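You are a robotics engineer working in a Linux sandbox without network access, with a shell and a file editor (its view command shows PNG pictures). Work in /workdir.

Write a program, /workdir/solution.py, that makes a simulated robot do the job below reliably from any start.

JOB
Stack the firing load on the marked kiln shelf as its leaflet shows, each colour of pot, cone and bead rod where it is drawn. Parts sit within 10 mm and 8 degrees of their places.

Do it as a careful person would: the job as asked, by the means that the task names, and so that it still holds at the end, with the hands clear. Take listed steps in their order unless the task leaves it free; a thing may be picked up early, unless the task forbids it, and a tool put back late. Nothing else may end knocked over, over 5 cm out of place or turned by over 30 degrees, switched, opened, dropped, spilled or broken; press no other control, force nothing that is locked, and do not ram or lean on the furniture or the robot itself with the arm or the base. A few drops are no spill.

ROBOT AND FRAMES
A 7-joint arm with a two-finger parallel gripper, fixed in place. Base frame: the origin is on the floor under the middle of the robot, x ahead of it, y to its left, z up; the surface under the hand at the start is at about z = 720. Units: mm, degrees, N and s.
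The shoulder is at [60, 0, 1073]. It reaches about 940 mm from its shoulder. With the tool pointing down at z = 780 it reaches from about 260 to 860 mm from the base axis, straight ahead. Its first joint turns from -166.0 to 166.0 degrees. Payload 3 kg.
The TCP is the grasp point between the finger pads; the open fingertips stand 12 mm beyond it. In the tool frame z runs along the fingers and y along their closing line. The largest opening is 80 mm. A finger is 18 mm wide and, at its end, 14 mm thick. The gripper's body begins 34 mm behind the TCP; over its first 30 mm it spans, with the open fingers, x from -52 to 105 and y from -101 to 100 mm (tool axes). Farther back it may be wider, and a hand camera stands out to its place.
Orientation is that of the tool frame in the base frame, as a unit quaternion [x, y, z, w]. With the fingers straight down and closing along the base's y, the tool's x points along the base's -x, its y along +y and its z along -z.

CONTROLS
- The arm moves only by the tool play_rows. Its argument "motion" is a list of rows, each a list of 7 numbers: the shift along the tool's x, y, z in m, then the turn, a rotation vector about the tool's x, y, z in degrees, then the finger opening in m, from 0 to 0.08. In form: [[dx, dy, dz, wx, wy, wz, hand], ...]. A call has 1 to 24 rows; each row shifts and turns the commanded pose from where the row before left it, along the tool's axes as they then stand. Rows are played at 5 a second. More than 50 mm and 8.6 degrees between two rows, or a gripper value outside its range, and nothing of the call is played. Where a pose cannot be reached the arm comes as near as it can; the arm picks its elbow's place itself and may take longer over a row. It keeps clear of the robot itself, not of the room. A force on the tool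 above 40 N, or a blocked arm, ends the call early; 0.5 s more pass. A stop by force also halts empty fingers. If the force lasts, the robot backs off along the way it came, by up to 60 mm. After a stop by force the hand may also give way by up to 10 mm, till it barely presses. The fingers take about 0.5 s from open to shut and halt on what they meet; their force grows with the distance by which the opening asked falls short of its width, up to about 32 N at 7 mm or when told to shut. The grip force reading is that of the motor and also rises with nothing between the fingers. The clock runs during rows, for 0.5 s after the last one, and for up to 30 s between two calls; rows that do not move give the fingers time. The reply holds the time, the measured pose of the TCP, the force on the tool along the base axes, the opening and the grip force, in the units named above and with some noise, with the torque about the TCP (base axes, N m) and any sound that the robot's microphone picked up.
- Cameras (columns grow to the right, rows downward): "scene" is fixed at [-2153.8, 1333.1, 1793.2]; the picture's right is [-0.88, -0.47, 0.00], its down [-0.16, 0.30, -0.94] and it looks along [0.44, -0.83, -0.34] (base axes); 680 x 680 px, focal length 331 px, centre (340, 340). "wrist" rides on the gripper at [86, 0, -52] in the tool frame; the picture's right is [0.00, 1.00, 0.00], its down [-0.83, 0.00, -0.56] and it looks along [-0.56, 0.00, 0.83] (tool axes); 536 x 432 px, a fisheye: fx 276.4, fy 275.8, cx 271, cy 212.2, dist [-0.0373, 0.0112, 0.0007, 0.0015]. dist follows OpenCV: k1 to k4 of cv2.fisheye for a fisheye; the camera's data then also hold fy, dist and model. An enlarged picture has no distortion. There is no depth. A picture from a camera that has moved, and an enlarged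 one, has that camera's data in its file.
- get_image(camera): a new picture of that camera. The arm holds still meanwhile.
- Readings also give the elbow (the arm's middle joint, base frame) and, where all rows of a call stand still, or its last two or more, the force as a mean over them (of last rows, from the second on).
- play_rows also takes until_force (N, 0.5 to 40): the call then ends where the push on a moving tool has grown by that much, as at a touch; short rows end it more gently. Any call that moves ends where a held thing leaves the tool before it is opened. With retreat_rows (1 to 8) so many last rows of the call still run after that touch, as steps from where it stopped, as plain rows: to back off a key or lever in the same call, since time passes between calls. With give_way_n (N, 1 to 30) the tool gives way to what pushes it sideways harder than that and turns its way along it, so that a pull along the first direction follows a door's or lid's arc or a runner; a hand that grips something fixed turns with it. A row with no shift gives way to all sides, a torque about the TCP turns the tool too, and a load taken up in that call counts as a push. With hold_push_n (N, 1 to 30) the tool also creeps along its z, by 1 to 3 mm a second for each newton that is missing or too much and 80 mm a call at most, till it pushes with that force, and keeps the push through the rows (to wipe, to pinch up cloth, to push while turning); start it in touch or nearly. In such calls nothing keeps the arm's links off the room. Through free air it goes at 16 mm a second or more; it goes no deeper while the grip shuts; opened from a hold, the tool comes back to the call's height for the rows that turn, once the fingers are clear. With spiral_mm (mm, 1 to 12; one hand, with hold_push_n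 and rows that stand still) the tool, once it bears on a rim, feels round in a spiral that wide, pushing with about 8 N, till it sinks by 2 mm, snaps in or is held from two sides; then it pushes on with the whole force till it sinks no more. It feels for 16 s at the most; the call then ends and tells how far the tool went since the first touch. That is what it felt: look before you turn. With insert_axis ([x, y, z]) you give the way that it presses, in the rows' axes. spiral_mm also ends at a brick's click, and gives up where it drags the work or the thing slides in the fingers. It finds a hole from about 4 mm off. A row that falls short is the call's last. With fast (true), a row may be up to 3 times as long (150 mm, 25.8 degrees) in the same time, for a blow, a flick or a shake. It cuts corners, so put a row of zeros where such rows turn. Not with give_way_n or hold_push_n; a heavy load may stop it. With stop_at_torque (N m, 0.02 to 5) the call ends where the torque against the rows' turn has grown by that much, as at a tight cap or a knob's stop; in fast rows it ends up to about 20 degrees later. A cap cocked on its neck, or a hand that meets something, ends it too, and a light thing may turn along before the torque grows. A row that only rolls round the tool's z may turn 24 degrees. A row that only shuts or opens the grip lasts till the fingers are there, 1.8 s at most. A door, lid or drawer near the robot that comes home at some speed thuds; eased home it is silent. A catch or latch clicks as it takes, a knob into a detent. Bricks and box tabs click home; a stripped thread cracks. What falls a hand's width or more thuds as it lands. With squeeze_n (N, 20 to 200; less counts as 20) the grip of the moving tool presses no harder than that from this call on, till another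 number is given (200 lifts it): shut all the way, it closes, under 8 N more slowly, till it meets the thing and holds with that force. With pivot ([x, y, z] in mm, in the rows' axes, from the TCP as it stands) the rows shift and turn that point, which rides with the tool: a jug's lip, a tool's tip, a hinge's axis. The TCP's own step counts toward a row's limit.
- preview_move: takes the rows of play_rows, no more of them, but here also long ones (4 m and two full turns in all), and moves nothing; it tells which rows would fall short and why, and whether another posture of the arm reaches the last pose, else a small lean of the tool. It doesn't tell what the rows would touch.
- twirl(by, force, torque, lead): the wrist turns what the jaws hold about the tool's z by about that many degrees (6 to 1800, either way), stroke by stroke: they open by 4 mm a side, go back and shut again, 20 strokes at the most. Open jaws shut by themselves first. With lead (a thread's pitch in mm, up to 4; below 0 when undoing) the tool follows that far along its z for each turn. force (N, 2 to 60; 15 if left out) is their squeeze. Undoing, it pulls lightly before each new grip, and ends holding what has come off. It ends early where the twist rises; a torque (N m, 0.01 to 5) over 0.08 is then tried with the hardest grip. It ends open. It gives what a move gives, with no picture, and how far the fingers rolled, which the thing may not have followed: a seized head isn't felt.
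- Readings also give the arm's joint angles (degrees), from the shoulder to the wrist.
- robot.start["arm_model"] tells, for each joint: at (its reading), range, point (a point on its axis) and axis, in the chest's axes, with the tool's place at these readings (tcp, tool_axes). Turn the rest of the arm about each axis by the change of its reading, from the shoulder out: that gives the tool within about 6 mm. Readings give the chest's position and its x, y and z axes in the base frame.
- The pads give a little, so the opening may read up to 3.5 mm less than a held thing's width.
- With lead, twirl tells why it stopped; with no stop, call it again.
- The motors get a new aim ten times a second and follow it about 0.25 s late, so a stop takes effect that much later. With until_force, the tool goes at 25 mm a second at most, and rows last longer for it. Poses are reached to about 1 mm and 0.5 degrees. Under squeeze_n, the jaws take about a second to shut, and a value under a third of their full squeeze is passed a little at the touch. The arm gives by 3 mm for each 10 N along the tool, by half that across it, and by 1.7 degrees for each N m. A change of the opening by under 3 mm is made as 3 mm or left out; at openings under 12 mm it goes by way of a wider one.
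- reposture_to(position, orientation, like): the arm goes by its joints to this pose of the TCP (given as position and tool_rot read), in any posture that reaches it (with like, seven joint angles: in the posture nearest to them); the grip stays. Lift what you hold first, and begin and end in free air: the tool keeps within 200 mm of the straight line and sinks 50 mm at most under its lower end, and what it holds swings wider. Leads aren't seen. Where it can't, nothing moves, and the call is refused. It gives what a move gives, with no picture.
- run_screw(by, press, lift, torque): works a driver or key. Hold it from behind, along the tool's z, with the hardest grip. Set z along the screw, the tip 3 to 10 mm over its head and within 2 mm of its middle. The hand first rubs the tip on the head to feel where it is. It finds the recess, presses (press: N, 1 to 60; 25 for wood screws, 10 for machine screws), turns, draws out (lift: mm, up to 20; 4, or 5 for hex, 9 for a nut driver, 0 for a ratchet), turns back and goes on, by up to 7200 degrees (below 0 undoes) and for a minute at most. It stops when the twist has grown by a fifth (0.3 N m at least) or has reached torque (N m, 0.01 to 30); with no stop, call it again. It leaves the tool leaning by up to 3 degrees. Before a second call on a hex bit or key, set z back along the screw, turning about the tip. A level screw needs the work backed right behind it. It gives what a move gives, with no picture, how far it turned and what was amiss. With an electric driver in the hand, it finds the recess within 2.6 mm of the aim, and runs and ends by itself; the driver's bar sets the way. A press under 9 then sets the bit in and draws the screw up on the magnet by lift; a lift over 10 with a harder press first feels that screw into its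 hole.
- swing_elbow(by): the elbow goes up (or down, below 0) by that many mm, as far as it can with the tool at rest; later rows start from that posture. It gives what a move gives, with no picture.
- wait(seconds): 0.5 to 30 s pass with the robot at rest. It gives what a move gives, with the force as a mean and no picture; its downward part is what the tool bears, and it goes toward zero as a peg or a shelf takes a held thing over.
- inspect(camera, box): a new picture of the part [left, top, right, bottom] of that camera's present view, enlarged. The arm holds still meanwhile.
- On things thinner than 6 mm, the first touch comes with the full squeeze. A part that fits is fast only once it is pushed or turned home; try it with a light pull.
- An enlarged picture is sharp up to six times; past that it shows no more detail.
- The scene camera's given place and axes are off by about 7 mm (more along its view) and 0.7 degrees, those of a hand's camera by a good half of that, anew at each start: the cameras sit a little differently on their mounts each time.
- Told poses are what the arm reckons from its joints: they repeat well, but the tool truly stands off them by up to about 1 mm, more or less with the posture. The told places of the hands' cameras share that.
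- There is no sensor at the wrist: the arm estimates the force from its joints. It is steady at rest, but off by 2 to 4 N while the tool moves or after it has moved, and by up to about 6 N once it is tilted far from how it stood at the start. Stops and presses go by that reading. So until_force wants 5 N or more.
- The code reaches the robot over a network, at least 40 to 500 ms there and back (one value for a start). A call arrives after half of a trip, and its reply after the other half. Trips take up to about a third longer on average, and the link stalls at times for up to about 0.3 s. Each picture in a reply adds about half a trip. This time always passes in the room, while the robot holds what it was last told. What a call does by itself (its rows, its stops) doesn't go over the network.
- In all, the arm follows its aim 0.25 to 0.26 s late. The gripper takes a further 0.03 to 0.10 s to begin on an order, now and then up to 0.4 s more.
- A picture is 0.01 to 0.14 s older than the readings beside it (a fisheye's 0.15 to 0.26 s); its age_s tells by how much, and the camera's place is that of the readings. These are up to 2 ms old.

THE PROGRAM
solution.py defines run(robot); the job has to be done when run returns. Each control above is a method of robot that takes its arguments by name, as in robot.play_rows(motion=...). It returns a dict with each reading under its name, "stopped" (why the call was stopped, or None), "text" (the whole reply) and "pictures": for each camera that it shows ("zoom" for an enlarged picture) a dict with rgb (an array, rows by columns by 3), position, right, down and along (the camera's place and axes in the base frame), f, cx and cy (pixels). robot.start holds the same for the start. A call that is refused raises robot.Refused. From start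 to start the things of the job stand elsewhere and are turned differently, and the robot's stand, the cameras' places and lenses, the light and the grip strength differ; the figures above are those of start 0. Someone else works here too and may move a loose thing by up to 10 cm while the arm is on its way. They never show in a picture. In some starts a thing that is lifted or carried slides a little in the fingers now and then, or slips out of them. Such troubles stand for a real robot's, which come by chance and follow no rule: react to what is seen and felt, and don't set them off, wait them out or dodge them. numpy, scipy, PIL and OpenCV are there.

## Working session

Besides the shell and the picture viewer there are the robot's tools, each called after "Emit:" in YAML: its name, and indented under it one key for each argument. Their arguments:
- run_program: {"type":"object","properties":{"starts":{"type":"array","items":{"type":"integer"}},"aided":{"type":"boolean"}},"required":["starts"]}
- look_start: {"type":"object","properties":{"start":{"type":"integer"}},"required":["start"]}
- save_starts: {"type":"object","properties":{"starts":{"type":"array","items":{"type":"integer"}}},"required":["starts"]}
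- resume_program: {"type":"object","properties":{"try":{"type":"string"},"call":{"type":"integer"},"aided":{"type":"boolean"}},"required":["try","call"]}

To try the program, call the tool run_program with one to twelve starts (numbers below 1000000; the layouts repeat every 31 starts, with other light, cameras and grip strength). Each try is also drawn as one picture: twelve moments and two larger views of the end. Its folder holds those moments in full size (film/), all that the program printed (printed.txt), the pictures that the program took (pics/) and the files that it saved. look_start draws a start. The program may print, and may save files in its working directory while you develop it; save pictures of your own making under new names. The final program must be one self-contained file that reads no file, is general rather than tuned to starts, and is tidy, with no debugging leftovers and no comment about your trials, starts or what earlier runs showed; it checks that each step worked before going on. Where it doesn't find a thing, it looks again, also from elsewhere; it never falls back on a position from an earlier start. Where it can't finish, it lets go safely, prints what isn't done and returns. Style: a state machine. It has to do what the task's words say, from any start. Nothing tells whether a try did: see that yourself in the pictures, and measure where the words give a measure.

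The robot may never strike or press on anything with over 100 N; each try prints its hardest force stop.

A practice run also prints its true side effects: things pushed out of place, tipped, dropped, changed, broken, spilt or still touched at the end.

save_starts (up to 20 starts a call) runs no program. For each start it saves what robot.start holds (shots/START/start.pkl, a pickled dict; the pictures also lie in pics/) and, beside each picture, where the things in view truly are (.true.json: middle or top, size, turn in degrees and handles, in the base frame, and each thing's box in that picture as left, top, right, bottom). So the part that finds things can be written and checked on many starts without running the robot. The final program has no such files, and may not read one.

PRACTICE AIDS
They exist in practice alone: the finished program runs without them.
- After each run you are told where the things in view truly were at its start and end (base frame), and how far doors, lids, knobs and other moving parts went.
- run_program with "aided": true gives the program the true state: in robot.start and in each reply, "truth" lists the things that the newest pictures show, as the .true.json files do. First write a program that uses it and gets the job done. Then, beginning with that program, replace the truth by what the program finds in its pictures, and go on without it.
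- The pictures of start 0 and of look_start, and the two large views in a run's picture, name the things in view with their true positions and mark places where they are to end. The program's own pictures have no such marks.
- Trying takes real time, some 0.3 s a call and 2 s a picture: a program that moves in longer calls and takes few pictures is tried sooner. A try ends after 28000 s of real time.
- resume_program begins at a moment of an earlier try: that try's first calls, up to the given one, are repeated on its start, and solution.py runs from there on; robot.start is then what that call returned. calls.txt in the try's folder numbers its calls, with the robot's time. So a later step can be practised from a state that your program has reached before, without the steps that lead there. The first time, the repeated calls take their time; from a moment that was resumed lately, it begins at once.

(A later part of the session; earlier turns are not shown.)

```bash
cd /workdir; ls; ls src dev runs; wc -l src/*.py
```

```text
__pycache__
dev
pics
runs
shots
solution.py
src
start0
dev:
base.py
build.sh
cal0.pkl
cal1.pkl
cal2.pkl
cal3.pkl
cal4.pkl
cal5.pkl
cal6.pkl
cal7.pkl
cal8.pkl
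cal9.pkl
collect.py
debug.py
ed.py
io_.py
leaf0.pkl
leaflet.png
lib.py
m1.png
m2.png
mont.py
plate_test.py
rv.py
scene0.pkl
scene1.pkl
scene2.pkl
scene3.pkl
scene4.pkl
scene5.pkl
scene6.pkl
scene7.pkl
scene8.pkl
scene9.pkl
show.py
t_cal.py
t_col.py
t_det.py
t_dims.py
t_fit.py
t_leaf.py
t_plan.py
t_pol.py
t_pol2.py
t_rect.py
t_ref.py
t_ref2.py
t_scene.py
t_state.py
t_table.py
tile.py
v.png
v1.png
v1.py
v2.png

runs:
002_start1
003_start0
004_start0
005_start0
006_start1
007_start1
008_start1
009_start0
009_start5
010_start128
010_start161
010_start195
010_start229
010_start263
010_start32
010_start64
010_start96
011_start1
012_start1
013_start0
013_start2
013_start3
013_start4
014_start0
014_start2
014_start3
014_start5
014_start6
014_start7
014_start8
014_start9
015_start10
015_start101
015_start11
015_start12
015_start13
015_start14
015_start15
015_start3
015_start33
015_start38
015_start40
015_start66
016_start13
016_start3
016_start31
016_start32
016_start35
016_start36
016_start37
016_start39
016_start41
016_start42
016_start43
016_start45

src:
00_head.py
10_shapes.py
15_kinds.py
20_view.py
25_fit.py
30_shelf.py
40_bench.py
45_leaflet.py
50_arm.py
60_plan.py
70_job.py
  103 src/00_head.py
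  150 src/10_shapes.py
   88 src/15_kinds.py
  163 src/20_view.py
   56 src/25_fit.py
   76 src/30_shelf.py
  179 src/40_bench.py
  102 src/45_leaflet.py
  173 src/50_arm.py
  195 src/60_plan.py
  576 src/70_job.py
 1861 total
```

```bash
cd /workdir; cat src/70_job.py
```

```text
# ---------------------------------------------------------------------------------- the job

GOOD_FIT = 0.55
SHELF_SAG = np.array([4.6, 0, 0])  # how far the plain shelf slides out while the fingers close on it
SHELF_CREEP = np.array([3.6, 1.9, 0])  # how far it moves while its near edge is let down
STOCK = ("shelf", "rack", "holder", "pot", "post", "stilt", "cone", "rod")


class Job:
    """The state machine. Each state is a method that does its step, checks it and returns the next state."""

    def __init__(self, robot):
        self.arm = Arm(robot)
        self.bench = self.rough_frame = None
        self.slots = []
        self.slot = self.thing = self.move = self.in_hand = None
        self.parking = False
        self.rounds = collections.Counter()
        self.checked = set()

    def run(self):
        state, troubles = self.find_shelf, 0
        while state:
            try:
                state = state()
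            except Trouble as trouble:
                print(f"{state.__name__}: {trouble}")
                troubles += 1
                state = None if state == self.finish else self.recover if troubles < 30 else self.finish
        self.report()

    # ------------------------------------------------------------------ getting about and looking

    def space(self, without=(), step=0):
        """The room on the bench; with a step of the leaflet, as it will be once that step is done."""
        carried = [self.thing] if self.in_hand is not None else []
        to_come = [slot for slot in self.slots if slot.step <= step and not self.filling(slot)]
        return Space(self.bench, self.arm, [*without, *carried], to_come)

    def parking_move(self, thing, held=None, without=()):
        """A move to a free spot from which the thing can be taken however high the load stands."""
        return plan_parking(self.space([thing, *without]), self.space([thing, *without], 5), thing, held)

    def travel(self, target):
        """Go to a pose by the lowest way that is clear; False if there is none."""
        arm = self.arm
        load = None if self.in_hand is None else (self.thing.kind.shape, self.in_hand)
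        route = plan_route(self.space(), arm.joints, arm.opening, target, load)
        if route:
            up, over, joints = route
            if distance(up, arm.tool) > 3:
                arm.go(up)
            with contextlib.suppress(Refusal):
                arm.swing(over, joints)
                if distance(over, target) > 1:
                    arm.go(target)
                return True
        arm.balks.append(target)
        return False

    def look(self, target, ways, radius=None):
        """A view of a target from the first of the ways, each (heading, lean, away, aim), that is open."""
        arm, space = self.arm, self.space()
        for way in ways:
            tool = arm.viewpoint(target, *way)
            joints = arm.chain.posture(tool)
            if joints is not None and space.room(joints, arm.opening) > 25 and self.travel(tool):
                return arm.picture(None if radius is None else target, radius)
        return None

    def look_round(self, thing, count=2):
        """Close views of a thing from different sides, as little hidden as can be."""
        shape, target, others = thing.kind.shape, thing.middle, self.bench.screens([thing])
        points, away = apply(thing.pose, shape.core), 190 + 1.2 * shape.radius
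        outward = bearing(target) + 17 * self.rounds["survey"]

        def sight(way):
            return tool_axes(*way[:2])[:, 2]

        def hidden(way):
            eye = target - away * sight(way)
            behind = [s.hides(apply(invert(T), points), apply(invert(T), eye), 3) for s, T in others]
            return round(5 * np.any(behind + [np.zeros(len(points), bool)], 0).mean())

        slants = ((48, 30),) * (shape is SHELF) + ((30, 28), (42, 28), (30, 10), (15, 28))
        ways = sorted(((outward + side, lean, away, aim) for lean, aim in slants
                       for side in (-45, 45, -90, 90, 0, 135, -135, 180)), key=hidden)
        views = []
        while len(views) < count:
            ways = [way for way in ways if all(angle(sight(way), target - view.eye) > 30 for view in views)]
            view = self.look(target, ways, shape.radius + 22)
            if view is None:
                raise Trouble(f"no view of the {thing.kind.name} can be had")
            views.append(view)
        return views

    def refit(self, thing, views, spread, reach=5.0):
        """Fit a thing that is known fairly well to new views; False if they do not bear it out."""
        merit, T = best_fit(thing.kind, thing.colour, [thing.pose], views, self.bench.screens([thing]),
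                            spread=spread, reach=reach)
        if merit > GOOD_FIT:
            thing.pose = T
        return merit > GOOD_FIT

    def remeasure(self, thing):
        """Measure a thing from close by; one that is not there is forgotten."""
        merit, T = measure(self.bench, thing, self.look_round(thing))
        if merit < GOOD_FIT:
            self.bench.things.remove(thing)
            raise Trouble(f"the {thing.title} is not where it was last seen")
        thing.pose = T

    def filling(self, slot, gap=6.0, turned=6.0):
        """The thing that is in a slot, or None."""
        fits = [t for t in self.bench.things if slot.suits(t) and np.all(np.less(slot.miss(t), (gap, turned)))]
        return fits[0] if fits else None

    # ------------------------------------------------------------------ finding things

    def find_shelf(self):
        arm = self.arm
        arm.go(shifted(arm.tool, Z * max(0, 1100 - arm.tool[2, 3])))
        support, frame = 0.0, None
        for heading, out in ((30, 600), (-15, 600), (5, 520), (65, 560), (-50, 560), (100, 560), (-85, 560)):
            tool = arm.viewpoint(turn(Z, heading) @ (out, 0, 720), heading, 12, 500, 24)
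            if (joints := arm.chain.posture(tool)) is not None:
                arm.swing(tool, joints)
                support, frame = likeliest([(support, frame), spot_marks(arm.picture(), 720 - TABLE)])
            if support > 0.5:
                break
        if support < 0.25:
            raise Trouble("the marked shelf is not in sight")
        self.rough_frame = frame
        return self.calibrate_camera

    def calibrate_camera(self):
        """Look at the marks from several sides, keeping well clear of where the leaflet may stand."""
        frame = self.rough_frame
        self.bench = Bench(frame)
        self.bench.fixed += [(LEAFLET, frame @ pose((u, 135, TABLE))) for u in (-100, 100)]
        ahead = bearing(frame[:3, 1])
        ways = ((0, 0, 300, 30), (0, 40, 300, 40), (75, 25, 280, 30), (-75, 25, 280, 20), (160, 10, 260, 30),
                (20, 15, 190, 35))
        views = [self.look(frame[:3, 3], [(ahead + side + more, *rest) for more in (0, -15, 15)], 135)
                 for side, *rest in ways]
        views = [view for view in views if view]
        frame, share = calibrate(views, frame, self.arm.calibration) if len(views) > 3 else (frame, 0)
        if share < 0.7:
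            raise Trouble("the shelf's marks do not fit the views")
        self.bench.frame, self.bench.fixed[0] = frame, (BOARD, frame)
        return self.read_leaflet

    def read_leaflet(self):
        frame = self.bench.frame
        for side, u in ((0, -30), (15, -30), (-15, 30), (0, -100), (0, 100)):
            ways = [(bearing(frame[:3, 1]) + side, lean, 400, 26) for lean in (55, 45, 35)]
            view = self.look(apply(frame, (u, 235, 115)), ways, 270)
            page, support = spot_page(view, frame) if view else (None, 0)
            if support < 0.5:
                continue
            colours = {}
            for name, (spots, _, _) in DRAWN.items():
                middle = apply(page, (*np.mean(list(spots.values()), 0), 0))
                colours[name] = read_colours(self.arm.picture(middle, 70), page, name)
            if all(colours.values()):
                self.bench.fixed[1:] = [(LEAFLET, flat(*page[:3, 3], bearing(page[:3, 0])))]
                self.slots = loading_order(frame, colours)
                return self.survey
        raise Trouble("the leaflet cannot be read")

    def sweep(self):
        """Wide views along the board, from other places each time."""
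        frame, shift = self.bench.frame, self.rounds["survey"] % 3
        self.rounds["survey"] += 1
        self.arm.set_fingers(80)
        views = []
        for i, u in enumerate(np.linspace(-390, 390, 6) + (0, 50, -50)[shift]):
            target = apply(frame, (u, (-30, -90, 20)[shift], BOARD_TOP))
            leans = (14, 22, 30, 4) if (i + shift) % 2 else (-8, 0, 8, 16, 24, 32)
            views.append(self.look(target, [(heading, lean, 370, 26) for lean in leans
                                            for heading in (bearing(frame[:3, 1]), bearing(target))]))
        return [view for view in views if view]

    def survey(self):
        """Find all parts, and forget those that are no longer where they were."""
        bench, views = self.bench, self.sweep()
        placed = [self.filling(slot) for slot in self.slots]
        bench.things = [t for t in bench.things if (t in placed or t.kind.shape is SHELF) and self.stayed(t, views)]
        wanted = collections.Counter((slot.kind, slot.colour) for slot in self.slots)
        for thorough in (False, True):
            for kind, colour in sorted(wanted, key=lambda key: STOCK.index(key[0].name)):
                missing = wanted[kind, colour] - sum((t.kind, t.colour) == (kind, colour) for t in bench.things)
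                if missing:
                    detect(bench, views, kind, colour, missing, range(len(kind.rests) if thorough else kind.usual))
        for thing in bench.things:
            bench.note_fitting(thing)
        if len(bench.things) < len(self.slots) and self.rounds["survey"] < 3:
            return self.survey
        self.checked.discard("room")
        return self.choose

    def stayed(self, thing, views):
        """Whether a thing's colour still shows at its place, as far as that is in sight."""
        points, others = apply(thing.pose, thing.kind.shape.core), self.bench.screens([thing])
        seen = np.concatenate([view.labels_at(points[unhidden(points, view, others)]) for view in views])
        return len(seen) < len(points) or np.mean(seen == LABEL[thing.colour]) > 0.35

    # ------------------------------------------------------------------ choosing and planning

    def choose(self):
        """Take up the first slot that is not filled; check each tier before it is covered and at the end."""
        if "room" not in self.checked:
            return self.make_room
        roofed = any(slot.kind.shape is SHELF and self.filling(slot, 15, 15) for slot in self.slots)
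        open_slots = [slot for slot in self.slots if not self.filling(slot) and not (roofed and slot.step < 5)]
        tier = "upper" if not open_slots else "lower" if open_slots[0].kind.shape is SHELF and not roofed else None
        if tier and tier not in self.checked:
            return self.inspect_load
        if not open_slots:
            return self.finish
        self.slot = slot = open_slots[0]
        self.rounds[slot] += 1
        if self.rounds[slot] > 8:
            return self.finish
        self.checked -= {"upper"} if slot.step >= 5 else {"upper", "lower"}
        taken = [self.filling(other) for other in self.slots]
        loose = [t for t in self.bench.things if slot.suits(t) and t not in taken]
        if not loose:
            return self.survey
        loose.sort(key=lambda t: slot.miss(t)[0])
        self.thing = loose[0 if slot.miss(loose[0])[0] < 30 else (self.rounds[slot] - 1) // 2 % len(loose)]
        riders = [self.filling(other, 20, 180) for other in self.slots if slot in other.on and other.step != 5]
        self.parking = any(riders)
        self.thing = next((rider for rider in riders if rider), self.thing)
        return self.locate

    def make_room(self):
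        """Set aside any part that the hand could no longer get at once the load under it stands."""
        placed = [self.filling(slot) for slot in self.slots]
        steps = {t: next(slot.step for slot in self.slots if slot.suits(t)) for t in self.bench.things}
        for thing in sorted(self.bench.things, key=steps.get):
            if thing in placed or thing.kind.name in FITTINGS or distance(thing.pose, self.bench.frame) > 270:
                continue
            gone = [thing] + [t for t in steps if t not in placed and steps[t] < steps[thing]]
            now, later = (plan_move(space, thing, [thing.pose])
                          for space in (self.space([thing]), self.space(gone, steps[thing] - 1)))
            if now and (not later or later.cost > now.cost + 40) and self.way_cleared([thing]):
                return self.locate
        self.checked.add("room")
        return self.choose

    def locate(self):
        """Measure the chosen thing from close by."""
        thing = self.thing
        self.arm.set_fingers(80)
        self.remeasure(thing)
        if not self.parking and self.filling(self.slot, 4, 4) is thing and self.rounds[self.slot] > 1:
            return self.choose
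        return self.plan_shelf if thing.kind.shape is SHELF else self.plan

    def plan(self):
        """Plan the move to the slot; failing that, clear the way or set the thing down afresh first."""
        thing, slot = self.thing, self.slot
        if not self.parking:
            if self.way_cleared([t for t in self.bench.things if t is not thing and slot.blocked_by(t)]):
                return self.locate
            self.move = plan_move(self.space([thing]), thing, [slot.pose])
            if self.move:
                return self.pick
        self.parking, self.move = True, self.parking_move(thing)
        if self.move:
            return self.pick
        near = sorted((t for t in self.bench.things if t is not thing and t.kind.shape is not SHELF),
                      key=lambda t: np.linalg.norm(t.middle - thing.middle))[:3]
        if self.way_cleared([t for t in near if self.parking_move(thing, without=[t])]):
            return self.locate
        raise Trouble(f"there is no way to take the {thing.title}")

    def way_cleared(self, things):
        """Make it the errand to set the first loose one of these things aside, if there is one."""
        placed = [self.filling(slot) for slot in self.slots]
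        loose = [t for t in things if t not in placed and t.kind.shape is not SHELF]
        if loose and self.rounds["cleared"] < 12:
            self.rounds["cleared"] += 1
            self.thing, self.parking = loose[0], True
            return True
        return False

    # ------------------------------------------------------------------ moving a part

    def pick(self):
        arm, thing, grip = self.arm, self.thing, self.move.grip
        if not self.travel(arm.chain.eased(backed(thing.pose @ grip.tool, HOVER))):
< truncated 10 characters >  raise Trouble("there is no clear way to the part")
        view = arm.picture(thing.middle, thing.kind.shape.radius + 18)
        if not self.refit(thing, [view], (2, 2, 0.4, 0.5, 0.5, 2), 3.0):
            raise Trouble(f"the {thing.title} has moved")
        tool = thing.pose @ grip.tool
        arm.set_fingers(self.move.pick_opening)
        arm.go(backed(tool, 22), 5, until_force=8)
        arm.go(tool, 4, until_force=8)
        if distance(arm.tool, tool) > 0.8:
            arm.go(tool, 2, until_force=8)
        arm.set_fingers(0)
        if abs(arm.opening - grip.width + 1) > 4.5:
            raise Trouble("the fingers did not close on the part")
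        self.in_hand = invert(grip.tool)
        arm.go(shifted(arm.tool, 15 * Z), 4)
        arm.go(arm.chain.eased(shifted(arm.tool, 25 * Z)), 10)
        return self.carry

    def carry(self):
        self.check_hold()
        if not self.travel(self.arm.chain.eased(shifted(self.move.goal @ invert(self.in_hand), 40 * Z))):
            raise Trouble("there is no clear way to the part's place")
        return self.set_down

    def check_hold(self):
        if self.arm.opening < 2.5:
            raise Trouble(f"the {self.thing.title} has slipped out of the fingers")

    def see_in_hand(self):
        """See whether the part has slid between the fingers, and if so, how it sits now."""
        arm, thing = self.arm, self.thing
        expected = arm.tool @ self.in_hand
        view = arm.picture(apply(expected, thing.kind.shape.middle), thing.kind.shape.radius + 18)
        self.check_hold()
        how = dict(spread=(3, 1, 3, 2, 4, 2), reach=3.0, axes=arm.tool[:3, :3])
        merit, T = best_fit(thing.kind, thing.colour, [expected], [view], (), **how)
        if merit < GOOD_FIT + 0.05:
            slid = [shifted(arm.tool @ pose(R=turn(Y, by)) @ self.in_hand, way) for by in (0, -12, 12, -25, 25, -40, 40)
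                    for way in (0 * Z, -5 * Z, -11 * Z, 6 * arm.tool[:3, 0], -6 * arm.tool[:3, 0])]
            how.update(spread=(4, 1, 4, 3, 10, 3), reach=4.0)
            merit, T = likeliest([(merit + 0.08, T), best_fit(thing.kind, thing.colour, slid, [view], (), **how)])
        moved = np.linalg.norm(apply(T, thing.kind.shape.corners) - apply(expected, thing.kind.shape.corners), axis=1)
        if merit > GOOD_FIT - 0.1 and moved.max() > 3.5:
            self.in_hand = invert(arm.tool) @ T

    def set_down(self):
        """Lower the part till it is felt to stand at the height where it should."""
        arm, thing = self.arm, self.thing
        for _ in range(4):
            self.see_in_hand()
            tool = self.move.goal @ invert(self.in_hand)
            planned = self.move.goal @ self.move.grip.tool
            if distance(tool, planned) > 6 or angle(tool[:3, 2], planned[:3, 2]) > 8:
                return self.replan
            if thing.kind.shape is CONE and not self.parking:
                self.aim_cone()
                tool = arm.tool.copy()
                tool[2, 3] = (self.move.goal @ invert(self.in_hand))[2, 3]
            else:
                arm.go(shifted(tool, 20 * Z), 10)
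                if not arm.move(shifted(tool, 6 * Z), 4, until_force=7):
                    arm.go(shifted(tool, 5 * Z), 2)
            arm.move(shifted(tool, -6 * Z), 1.2, until_force=5)
            self.check_hold()
            if arm.tool[2, 3] < tool[2, 3] + 3:
                return self.release
            arm.go(shifted(tool, 30 * Z), 5)
        raise Trouble(f"the {thing.title} does not go down to its place")

    def aim_cone(self):
        """Bring the cone's foot just over its hole, by views that show both."""
        arm, cone, holder = self.arm, self.thing, self.filling(self.slot.on[0], 15, 15)
        rim_over_floor = 16 - HOLE_FLOOR
        for above in (8, 3, 3, 3, 3, 3, 3):
            hole = holder.pose @ pose((np.round(apply(invert(holder.pose), self.slot.pose[:3, 3])[0] / 32) * 32, 0, 16))
            goal = pose(hole[:3, 3] + above * Z, self.move.goal[:3, :3])
            error = difference(arm.tool @ self.in_hand, goal)
            if above == 3 and np.linalg.norm(error[:2]) < 0.55 and abs(error[2]) < 1.5:
                break
            arm.go(goal @ invert(self.in_hand), 3, until_force=7)
            view = arm.picture(apply(goal, (0, 0, 15)), 55)
            cone.pose = arm.tool @ self.in_hand
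            self.refit(holder, [view], (2, 2, 0.2, 0.1, 0.1, 1), 2.0)
            if self.refit(cone, [view], (1.5, 1.5, 1.5, 2, 2, 2), 2.0):
                self.in_hand = invert(arm.tool) @ cone.pose
        self.move.goal[2, 3] = hole[2, 3] - rim_over_floor

    def replan(self):
        """The part has slid in the fingers: find a way to set it down as it sits now."""
        thing, grip = self.thing, Grip(invert(self.in_hand), self.move.grip.width, 0)
        thing.pose = self.arm.tool @ self.in_hand
        move = None if self.parking else plan_move(self.space(), thing, [self.slot.pose], grip)
        if move is None:
            self.parking, move = True, self.parking_move(thing, grip)
        self.rounds["replanned"] += 1
        if move is None or self.rounds["replanned"] > 20:
            raise Trouble(f"the {thing.title} sits badly in the fingers")
        self.move = move
        return self.carry

    def release(self):
        arm, thing = self.arm, self.thing
        thing.pose = pose((arm.tool @ self.in_hand)[:3, 3], self.move.goal[:3, :3])
        thing.pose[2, 3] = self.move.goal[2, 3]
        arm.set_fingers(self.move.release_opening)
        self.in_hand = None
        arm.go(backed(arm.tool, 20), 5)
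        arm.go(arm.chain.eased(backed(arm.tool, HOVER - 20)), 15)
        return self.verify

    def verify(self):
        """See where the part has come to rest; one that is not well in its slot is taken up again."""
        arm, thing = self.arm, self.thing
        arm.set_fingers(80)
        view = arm.picture(thing.middle, thing.kind.shape.radius + 18)
        if not self.refit(thing, [view], (3, 3, 0.5, 0.4, 0.4, 4)):
            self.remeasure(thing)
        return self.choose

    # ------------------------------------------------------------------ the plain shelf

    def edge_grip(self, shelf, hinge, lifted, pitch, opening, sunk=0.0):
        """The tool at the shelf's left edge, with the lower pad under it, and the opening.

        The shelf is lifted by an angle about a hinge (point, axis), and the fingers point down by pitch."""
        point, axis = hinge
        lift = pose(point, turn(axis, lifted)) @ pose(-point) @ shelf
        R = lift[:3, :3] @ np.array([-Y, -Z, X]).T @ turn(X, lifted - pitch)
        under_pad = apply(lift, (-73, -10, 0))
        return pose(under_pad - max(opening, 9) / 2 * R[:, 1] + 5.5 * R[:, 2] - sunk * Z, R), opening

    def post_hinge(self):
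        """The line through the outer top corners of the back and the right post."""
        posts = [self.filling(slot, 15, 15) or slot for slot in self.slots if slot.kind.shape is POST]
        back, right, _ = (apply(post.pose, POST.middle) + self.bench.frame[:3, :3] @ (12, 12, 35) for post in posts)
        return right, unit(back - right)

    def plan_shelf(self):
        """Plan how the fingers get under the plain shelf and lift its edge, and make room for that."""
        shelf, frame = self.thing, self.bench.frame
        T = min((shelf.pose @ same for same in shelf.kind.alike), key=lambda P: angle(P[:3, 0], frame[:3, 0]))
        if angle(T[:3, 2], Z) > 4 or T[2, 3] < frame[2, 3] + 20:
            print("The plain shelf lies where the fingers cannot get under it.")
            return self.finish
        shelf.pose = T = flat(*T[:3, 3], bearing(T[:3, 0]))
        if T[2, 3] > frame[2, 3] + 55:
            self.move = self.lifting(T, self.post_hinge())[::-1]
        else:
            rails = next((P for shape, P in self.bench.fixed if shape is RAILS), T)
            hinge = apply(rails, (46.5, 0, 0)), rails[:3, 1]
            self.move = [self.edge_grip(T, hinge, 0, 30, 80, 4)]
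            self.move += [self.edge_grip(T, hinge, by, 30 - by, 80) for by in np.arange(0, 10.1)]
            self.move += [self.edge_grip(T, hinge, by, 20, 148 - 6.8 * by) for by in np.arange(10.5, 20.1, 0.5)]
        way = self.move + self.lifting(self.slot.pose, self.post_hinge())
        way = way[::4] + [(shifted(tool, -45 * T[:3, 0]), opening) for tool, opening in (way[0], way[-1])]
        others = [t for t in self.bench.things if t is not shelf]
        blocking = [t for t in others if min(solid.gap(apply(invert(tool) @ t.pose, t.kind.shape.skin)).min()
                                             for tool, opening in way for solid in hand_solids(round(opening))) < 8]
        return self.locate if self.way_cleared(blocking) else self.lift_shelf

    def lifting(self, shelf, hinge):
        """The way from holding the shelf tilted on two posts to having it lie on all three, let go."""
        path = [self.edge_grip(shelf, hinge, 17 * (1 - k), 17 + 8 * k, 12 + 60 * k) for k in np.linspace(0, 1, 18)]
        return path + [self.edge_grip(shelf, hinge, 0, 25, 72, 4)]

    def lift_shelf(self):
        arm, shelf, (tool, opening) = self.arm, self.thing, self.move[0]
        outside = shifted(tool, -45 * shelf.pose[:3, 0])
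        if not self.travel(shifted(outside, 130 * Z)):
            raise Trouble("there is no clear way to the plain shelf")
        arm.set_fingers(opening)
        arm.go(outside, 15)
        view = arm.picture(apply(shelf.pose, (-60, 0, 5)), 200)
        if fit(SHELF, shelf.pose, [view], self.bench.screens([shelf]), (2, 2, 1, 0.5, 0.5, 1))[1] < 0.4:
            raise Trouble("the plain shelf has moved")
        arm.go(tool, 5, until_force=10)
        if stopped := arm.follow(self.move):
            raise Trouble(f"the arm stopped: {stopped}")
        arm.set_fingers(0)
        if abs(arm.opening - 8.5) > 3.5:
            raise Trouble("the fingers did not close on the plain shelf")
        self.in_hand = invert(self.edge_grip(np.eye(4), (0 * Z, Y), 0, 0, 9)[0])
        arm.go(shifted(arm.tool, 30 * Z), 6)
        return self.lay_shelf

    def shelf_slide(self):
        """Where the fingers have come to be on the shelf, against where they were meant to be."""
        arm = self.arm
        view = arm.picture(apply(arm.tool @ self.in_hand, (-80, 0, 4)), 200)
        self.check_hold()
        support, seen = 0.0, None
        for starts in ([(0, 4, 0)], itertools.product((-9, -4, 0, 4), (-2, 4, 10), (-8, -4, 0, 4, 8))):
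            for x, z, by in starts if support < 0.8 else ():
                start = arm.tool @ pose((x, 0, z), turn(Y, by)) @ self.in_hand
                T, share = fit(SHELF_CLOSE_UP, start, [view], (), (3, 1, 4, 1, 3, 1), 5.0, arm.tool[:3, :3])
                support, seen = likeliest([(support, seen), (share, T)])
        slide = invert(seen) @ arm.tool @ self.in_hand
        x, y, yaw = *slide[:2, 3], bearing(slide[:3, 0])
        unusual = support > 0.6 and (abs(x + SHELF_SAG[0]) > 4 or abs(y) > 8 or abs(yaw) > 2.5)
        return flat(x, y, 0, yaw) if unusual else pose(-SHELF_SAG)

    def lay_shelf(self):
        """Set the shelf's far side on two posts, then let its near edge down on the opening finger."""
        arm, shelf, hinge = self.arm, self.thing, self.post_hinge()
        over = shifted(self.lifting(self.slot.pose, hinge)[0][0], 45 * Z)
        arm.go(shifted(arm.tool, Z * (over[2, 3] - arm.tool[2, 3])), 10)
        arm.go(over, 12)
        arm.go(shifted(over, -25 * Z), 8)
        path = self.lifting(self.slot.pose @ pose(-SHELF_CREEP) @ self.shelf_slide(), hinge)
        arm.go(shifted(path[0][0], 6 * Z), 4)
        arm.go(shifted(path[0][0], 5 * Z), 4)
        arm.go(path[0][0], 1.5)
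        self.check_hold()
        shelf.pose, self.in_hand = self.slot.pose, None
        if stopped := arm.follow(path):
            raise Trouble(f"the arm stopped: {stopped}")
        arm.go(shifted(arm.tool, -45 * shelf.pose[:3, 0]), 8)
        arm.go(shifted(arm.tool, 110 * Z), 20)
        arm.set_fingers(80)
        if not self.refit(shelf, self.look_round(shelf), (8, 8, 1, 0.6, 0.6, 5), 10.0):
            raise Trouble("the plain shelf is not where it was laid")
        return self.choose

    # ------------------------------------------------------------------ checking and ending

    def inspect_load(self):
        """Measure every part of the tier that is in sight."""
        upper = any(slot.kind.shape is SHELF and self.filling(slot, 15, 15) for slot in self.slots)
        frame = self.bench.frame
        target, ahead = apply(frame, (0, 0, 95 if upper else 25)), bearing(frame[:3, 1])
        self.arm.set_fingers(80)
        views = [self.look(target, [(ahead + side, lean, 260, 28) for side in sides for lean in (28, 18)], 135)
                 for sides in ((-65, -40), (0, 15), (65, 40))]
        for slot in self.slots:
            thing = self.filling(slot)
            if thing and (slot.step >= 5) == upper and slot.kind.shape not in (STILT, SHELF):
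                if not self.refit(thing, [view for view in views if view], (3, 3, 1.5, 2, 2, 3), 4.0):
                    self.remeasure(thing)
        self.checked.add("upper" if upper else "lower")
        return self.choose

    def recover(self):
        """Get the hand free and clear, then look at the bench anew."""
        if not self.slots:
            return self.find_shelf
        self.let_go()
        return self.survey

    def let_go(self):
        """Set down whatever is in the fingers and draw the hand back."""
        arm, thing = self.arm, self.thing
        if self.in_hand is not None:
            held, self.bench.things = arm.opening > 2.5, [t for t in self.bench.things if t is not thing]
            if held and thing.kind.shape is not SHELF:
                thing.pose = arm.tool @ self.in_hand
                move = self.parking_move(thing, Grip(invert(self.in_hand), arm.opening, 0))
                with contextlib.suppress(Trouble):
                    if move:
                        self.travel(shifted(move.goal @ invert(self.in_hand), 40 * Z))
            if held:
                arm.move(shifted(arm.tool, -250 * Z), 3, until_force=6)
            self.in_hand = None
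        if arm.width == 0:
            arm.set_fingers(min(arm.opening + 14, 80))
        arm.move(backed(arm.tool, 45), 8)
        arm.move(shifted(arm.tool, 40 * Z), 15)

    def finish(self):
        if self.slots:
            self.let_go()
        self.arm.go(shifted(self.arm.tool, Z * max(0, 1020 - self.arm.tool[2, 3])))
        return None

    def report(self):
        undone = [slot.title for slot in self.slots if not self.filling(slot, 10, 8)]
        if not self.slots:
            print("Not done: the marked shelf or its leaflet was not found, so nothing was moved.")
        else:
            print(f"Not done: {', '.join(undone)}." if undone else "The load is stacked as the leaflet shows.")


def run(robot):
    Job(robot).run()
```

```bash
cd /workdir; cat src/60_plan.py
```

```text
# ---------------------------------------------------------------------------------- planning

HOVER = 60.0
MOST_TILT = 62.0


def backed(tool, by):
    return tool @ pose((0, 0, -by))


@functools.cache
def hand_skin(opening):
    """Points on the hand that may meet the ground, set 3 mm out sideways."""
    fingers = [Solid(finger.corners + 3 * np.sign(finger.corners - finger.corners.mean(0)) * (1, 1, 0), 7).skin()
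               for finger in hand_solids(opening)[:2]]
    return np.vstack(fingers + [Solid(solid.corners, 25).skin() for solid in HAND_BODY])


class Space:
    """Tells how much room the hand, the arm and a carried part have among the things on the bench.

    Some things may be left out, and slots that are yet to be filled may be counted in."""

    def __init__(self, bench, arm, without=(), slots=()):
        self.bench, self.chain, self.balks = bench, arm.chain, arm.balks
        bodies = [(shape, T) for shape, T in bench.bodies(without) if shape not in (BOARD, SHELF)]
        clouds = [apply(T, shape.skin) for shape, T in bodies + [(slot.kind.shape, slot.pose) for slot in slots]]
        self.cloud = np.vstack(clouds + [apply(bench.frame, BOARD.corners)[:1]])
        self.shelves = not any(thing.kind.shape is SHELF for thing in without)

    def over_ground(self, points, radius=0.0):
        """How far balls keep over the ground. Tall furniture flanks the far half of the table."""
        u, v, _ = apply(invert(self.bench.frame), points).T
        if np.any((np.abs(u) > 612 - radius) & (v > 85 - radius)):
            return -np.inf
        return float((points[:, 2] - self.bench.ground(points, self.shelves)).min()) - radius

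    def near(self, T, middle, radius):
        """The points of things within a radius of a point, in the frame T in which that is given."""
        close = (np.abs(self.cloud - apply(T, middle)) < radius).all(1)
        return apply(invert(T), self.cloud[close])

    def hand_room(self, tool, opening):
        """The hand's gap to the things, up to 30 mm, and its height over the ground."""
        opening, points = round(opening), self.near(tool, (0, 0, -110), 200)
        points = points[(np.abs(points[:, :2]) < 135).all(1) & (points[:, 2] < 42)]
        gap = min(solid.gap(points).min(initial=30) for solid in hand_solids(opening))
        return gap, self.over_ground(apply(tool, hand_skin(opening)))

    def part_room(self, shape, T):
        points = self.near(T, shape.middle, shape.radius + 30)
        return min(solid.gap(points).min(initial=30) for solid in shape.solids)

    def arm_room(self, joints):
        balls = self.chain.forearm(joints)
        gap = min(np.linalg.norm(self.cloud[::5] - ball, axis=1).min() for ball in balls)
        return min(gap - 62, self.over_ground(balls, 62))

    def tool_room(self, tool, opening, load=None):
        """The least room of the hand and of its load, which is given as (shape, pose in the hand)."""
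        rooms = list(self.hand_room(tool, opening))
        if load:
            shape, T = load[0], tool @ load[1]
            rooms += [self.part_room(shape, T), self.over_ground(apply(T, shape.skin[::7]))]
        return min(rooms)

    def room(self, joints, opening, load=None):
        return min(self.arm_room(joints), self.tool_room(self.chain.forward(joints)[0], opening, load))

    def stance(self, tool, width, margins):
        """The cost of having the open fingers round a part and the opening to use, or None."""
        options = []
        way = [self.chain.eased(backed(tool, HOVER)), backed(tool, 22), self.chain.eased(shifted(tool, 40 * Z))]
        for k, margin in enumerate(margins):
            opening = min(width + margin, 80)
            gap, height = self.hand_room(tool, opening)
            if gap > 1.5 and height > 0.7:
                gap, height = np.min([self.hand_room(T, opening) for T in way] + [(gap, height)], 0)
                options += [(max(0, 10 - gap) ** 2 / 4 + 4 * k, opening)] * bool(gap > 1.5 and height > 0.7)
            if options and gap >= 10:
                break
        joints = self.chain.posture(way[0]) if options else None
        for T in way + [tool]:
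            joints = None if joints is None else self.chain.solve(T, joints)
            if joints is None or self.arm_room(joints) < 8:
                return None
        cost, opening = min(options)
        return cost + (joints[2] / 20) ** 2, opening

    def awkwardness(self, tools):
        """A quick cost of tool poses: for their tilt, their roll, the arm's stretch and earlier balks."""
        tilt = np.degrees(np.arccos(np.clip(-tools[..., 2, 2], -1, 1)))
        spare = self.chain.spare_reach(tools)
        strain = np.maximum(50 - spare, 0) + np.maximum(260 - self.chain.stretch + spare, 0)
        cost = tilt ** 2 / 100 + (self.chain.roll(tools) / 75) ** 2 + (strain / 12) ** 2
        for T in self.balks:
            parallel = (tools[..., :3, :3] * T[:3, :3]).sum((-2, -1)) > 2.85
            cost += 40 * (parallel & (np.linalg.norm(tools[..., :3, 3] - T[:3, 3], axis=-1) < 90))
        return np.where((tilt < MOST_TILT) & (spare > 15), cost, np.inf)


class Move:
    """How to take a part from where it is to a goal."""

    def __init__(self, cost, grip, pick_opening, goal, release_opening):
        self.cost, self.grip, self.goal = cost, grip, goal
        self.pick_opening, self.release_opening = pick_opening, release_opening


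def plan_move(space, thing, goals, held=None, there=None):
    """The cheapest move of a thing to one of the goals, or None.

    held is its grip if it is in the hand; there is the space at the goals if that is a narrower one."""
    kind, stances = thing.kind, {}
    grips = [held] if held else kind.grips
    in_part = np.array([grip.tool for grip in grips])
    picks = thing.pose @ in_part
    ends = (np.array(goals)[:, None] @ np.array(kind.alike)).reshape(-1, 4, 4)
    places = ends[:, None] @ in_part
    rough = space.awkwardness(places) + [grip.cost for grip in grips] + (0 if held else space.awkwardness(picks))
    if kind.shape is CONE:
        rough += np.array([angle(end[:3, 0], thing.pose[:3, 0]) / 5 for end in ends])[:, None]

    def stance(where, tool, width, margins):
        key = ((tool[:3] * (20, 20, 20, 1)).round() + 0.0).tobytes(), width, margins
        if key not in stances:
            stances[key] = where.stance(tool, width, margins)
        return stances[key]

    best = None
    for end, g in zip(*np.unravel_index(np.argsort(rough, axis=None), rough.shape)):
        if rough[end, g] >= (best.cost - 1 if best else np.inf) or len(stances) > 700:
            break
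        pick = (0, 0) if held else stance(space, picks[g], grips[g].width, (16, 10, 6))
        place = pick and stance(there or space, places[end, g], grips[g].width, (10, 6, 3.5))
        if place and (best is None or rough[end, g] + pick[0] + place[0] < best.cost):
            best = Move(rough[end, g] + pick[0] + place[0], grips[g], pick[1], ends[end], place[1])
    return best


def free_places(space, shape, rest, near):
    """Poses of a part on the board that are clear of things, of the load and of the plain shelf's way."""
    frame, turned = space.bench.frame, (shape.skin - shape.middle) @ rest.T
    foot = pose(-Z * turned[:, 2].min(), rest) @ pose(-shape.middle)
    cover = turned[np.unique((turned[:, :2] / 12).round(), axis=0, return_index=True)[1]]
    spots = np.array([(u, v, BOARD_TOP) for u in range(-375, 376, 15) for v in range(-190, 106, 15)], float)
    taken, yaws = cKDTree(apply(invert(frame), space.cloud[::2])[:, :2]), np.arange(0, 360, 30)
    costs = []
    for yaw in yaws:
        u, v, _ = (spots[:, None] + cover @ turn(Z, yaw).T).T
        inside = np.min([400 - np.abs(u), 165 - np.abs(v + 45), np.maximum(u - 110, -120 - v)], (0, 1))
        gaps = np.minimum(taken.query(np.stack([u, v], -1), distance_upper_bound=50)[0].min(0), 50)
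        costs.append(np.where((inside > 4) & (gaps > 14), -gaps, np.inf))
    in_room = apply(frame, spots)
    costs += np.linalg.norm(in_room - near, axis=1) / 15 + np.abs(np.linalg.norm(in_room[:, :2], axis=1) - 560) / 8
    places = []
    while len(places) < 60 and costs.min() < np.inf:
        i, k = np.unravel_index(costs.argmin(), costs.shape)
        places.append(frame @ flat(*spots[k], yaws[i]) @ foot)
        costs[i, np.linalg.norm(spots - spots[k], axis=1) < 50] = np.inf
    return places


def plan_parking(space, there, thing, held=None):
    """A move that sets a thing down on a free spot, standing if that can be done; or None."""
    for rest, _, raised in thing.kind.rests:
        goals = [] if raised else free_places(there, thing.kind.shape, rest, thing.middle)
        if goals and (move := plan_move(space, thing, goals, held, there)):
            return move
    return None


def plan_route(space, joints, opening, target, load=None):
    """The lowest clear way to a pose, as its two upper corners and the angles at the second; or None."""
    chain, level = space.chain, space.bench.frame[2, 3]
    tool, last = chain.forward(joints)[0], chain.posture(target)
    if last is None:
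        return None

    def rises_freely(low, high):
        needed = min(space.tool_room(low, opening, load), 4) - 2
        return all(space.tool_room(between(low, high, share), opening, load) > needed for share in (0.25, 0.5, 0.75))

    for height in level + np.array([0, 90, 120, 150, 180, 220, 260, 310, 370]):
        up, over = (chain.eased(shifted(T, Z * max(0, height - T[2, 3]))) for T in (tool, target))
        first = joints if distance(up, tool) < 1 else chain.solve(up, joints)
        second = chain.solve(over, last)
        if first is not None and second is not None:
            shares = np.linspace(0, 1, int(np.abs(second - first).max() / 3) + 3)
            if (all(space.room(first + share * (second - first), opening, load) > 18 for share in shares)
                    and rises_freely(tool, up) and rises_freely(target, over)):
                return up, over, second
    return None
```

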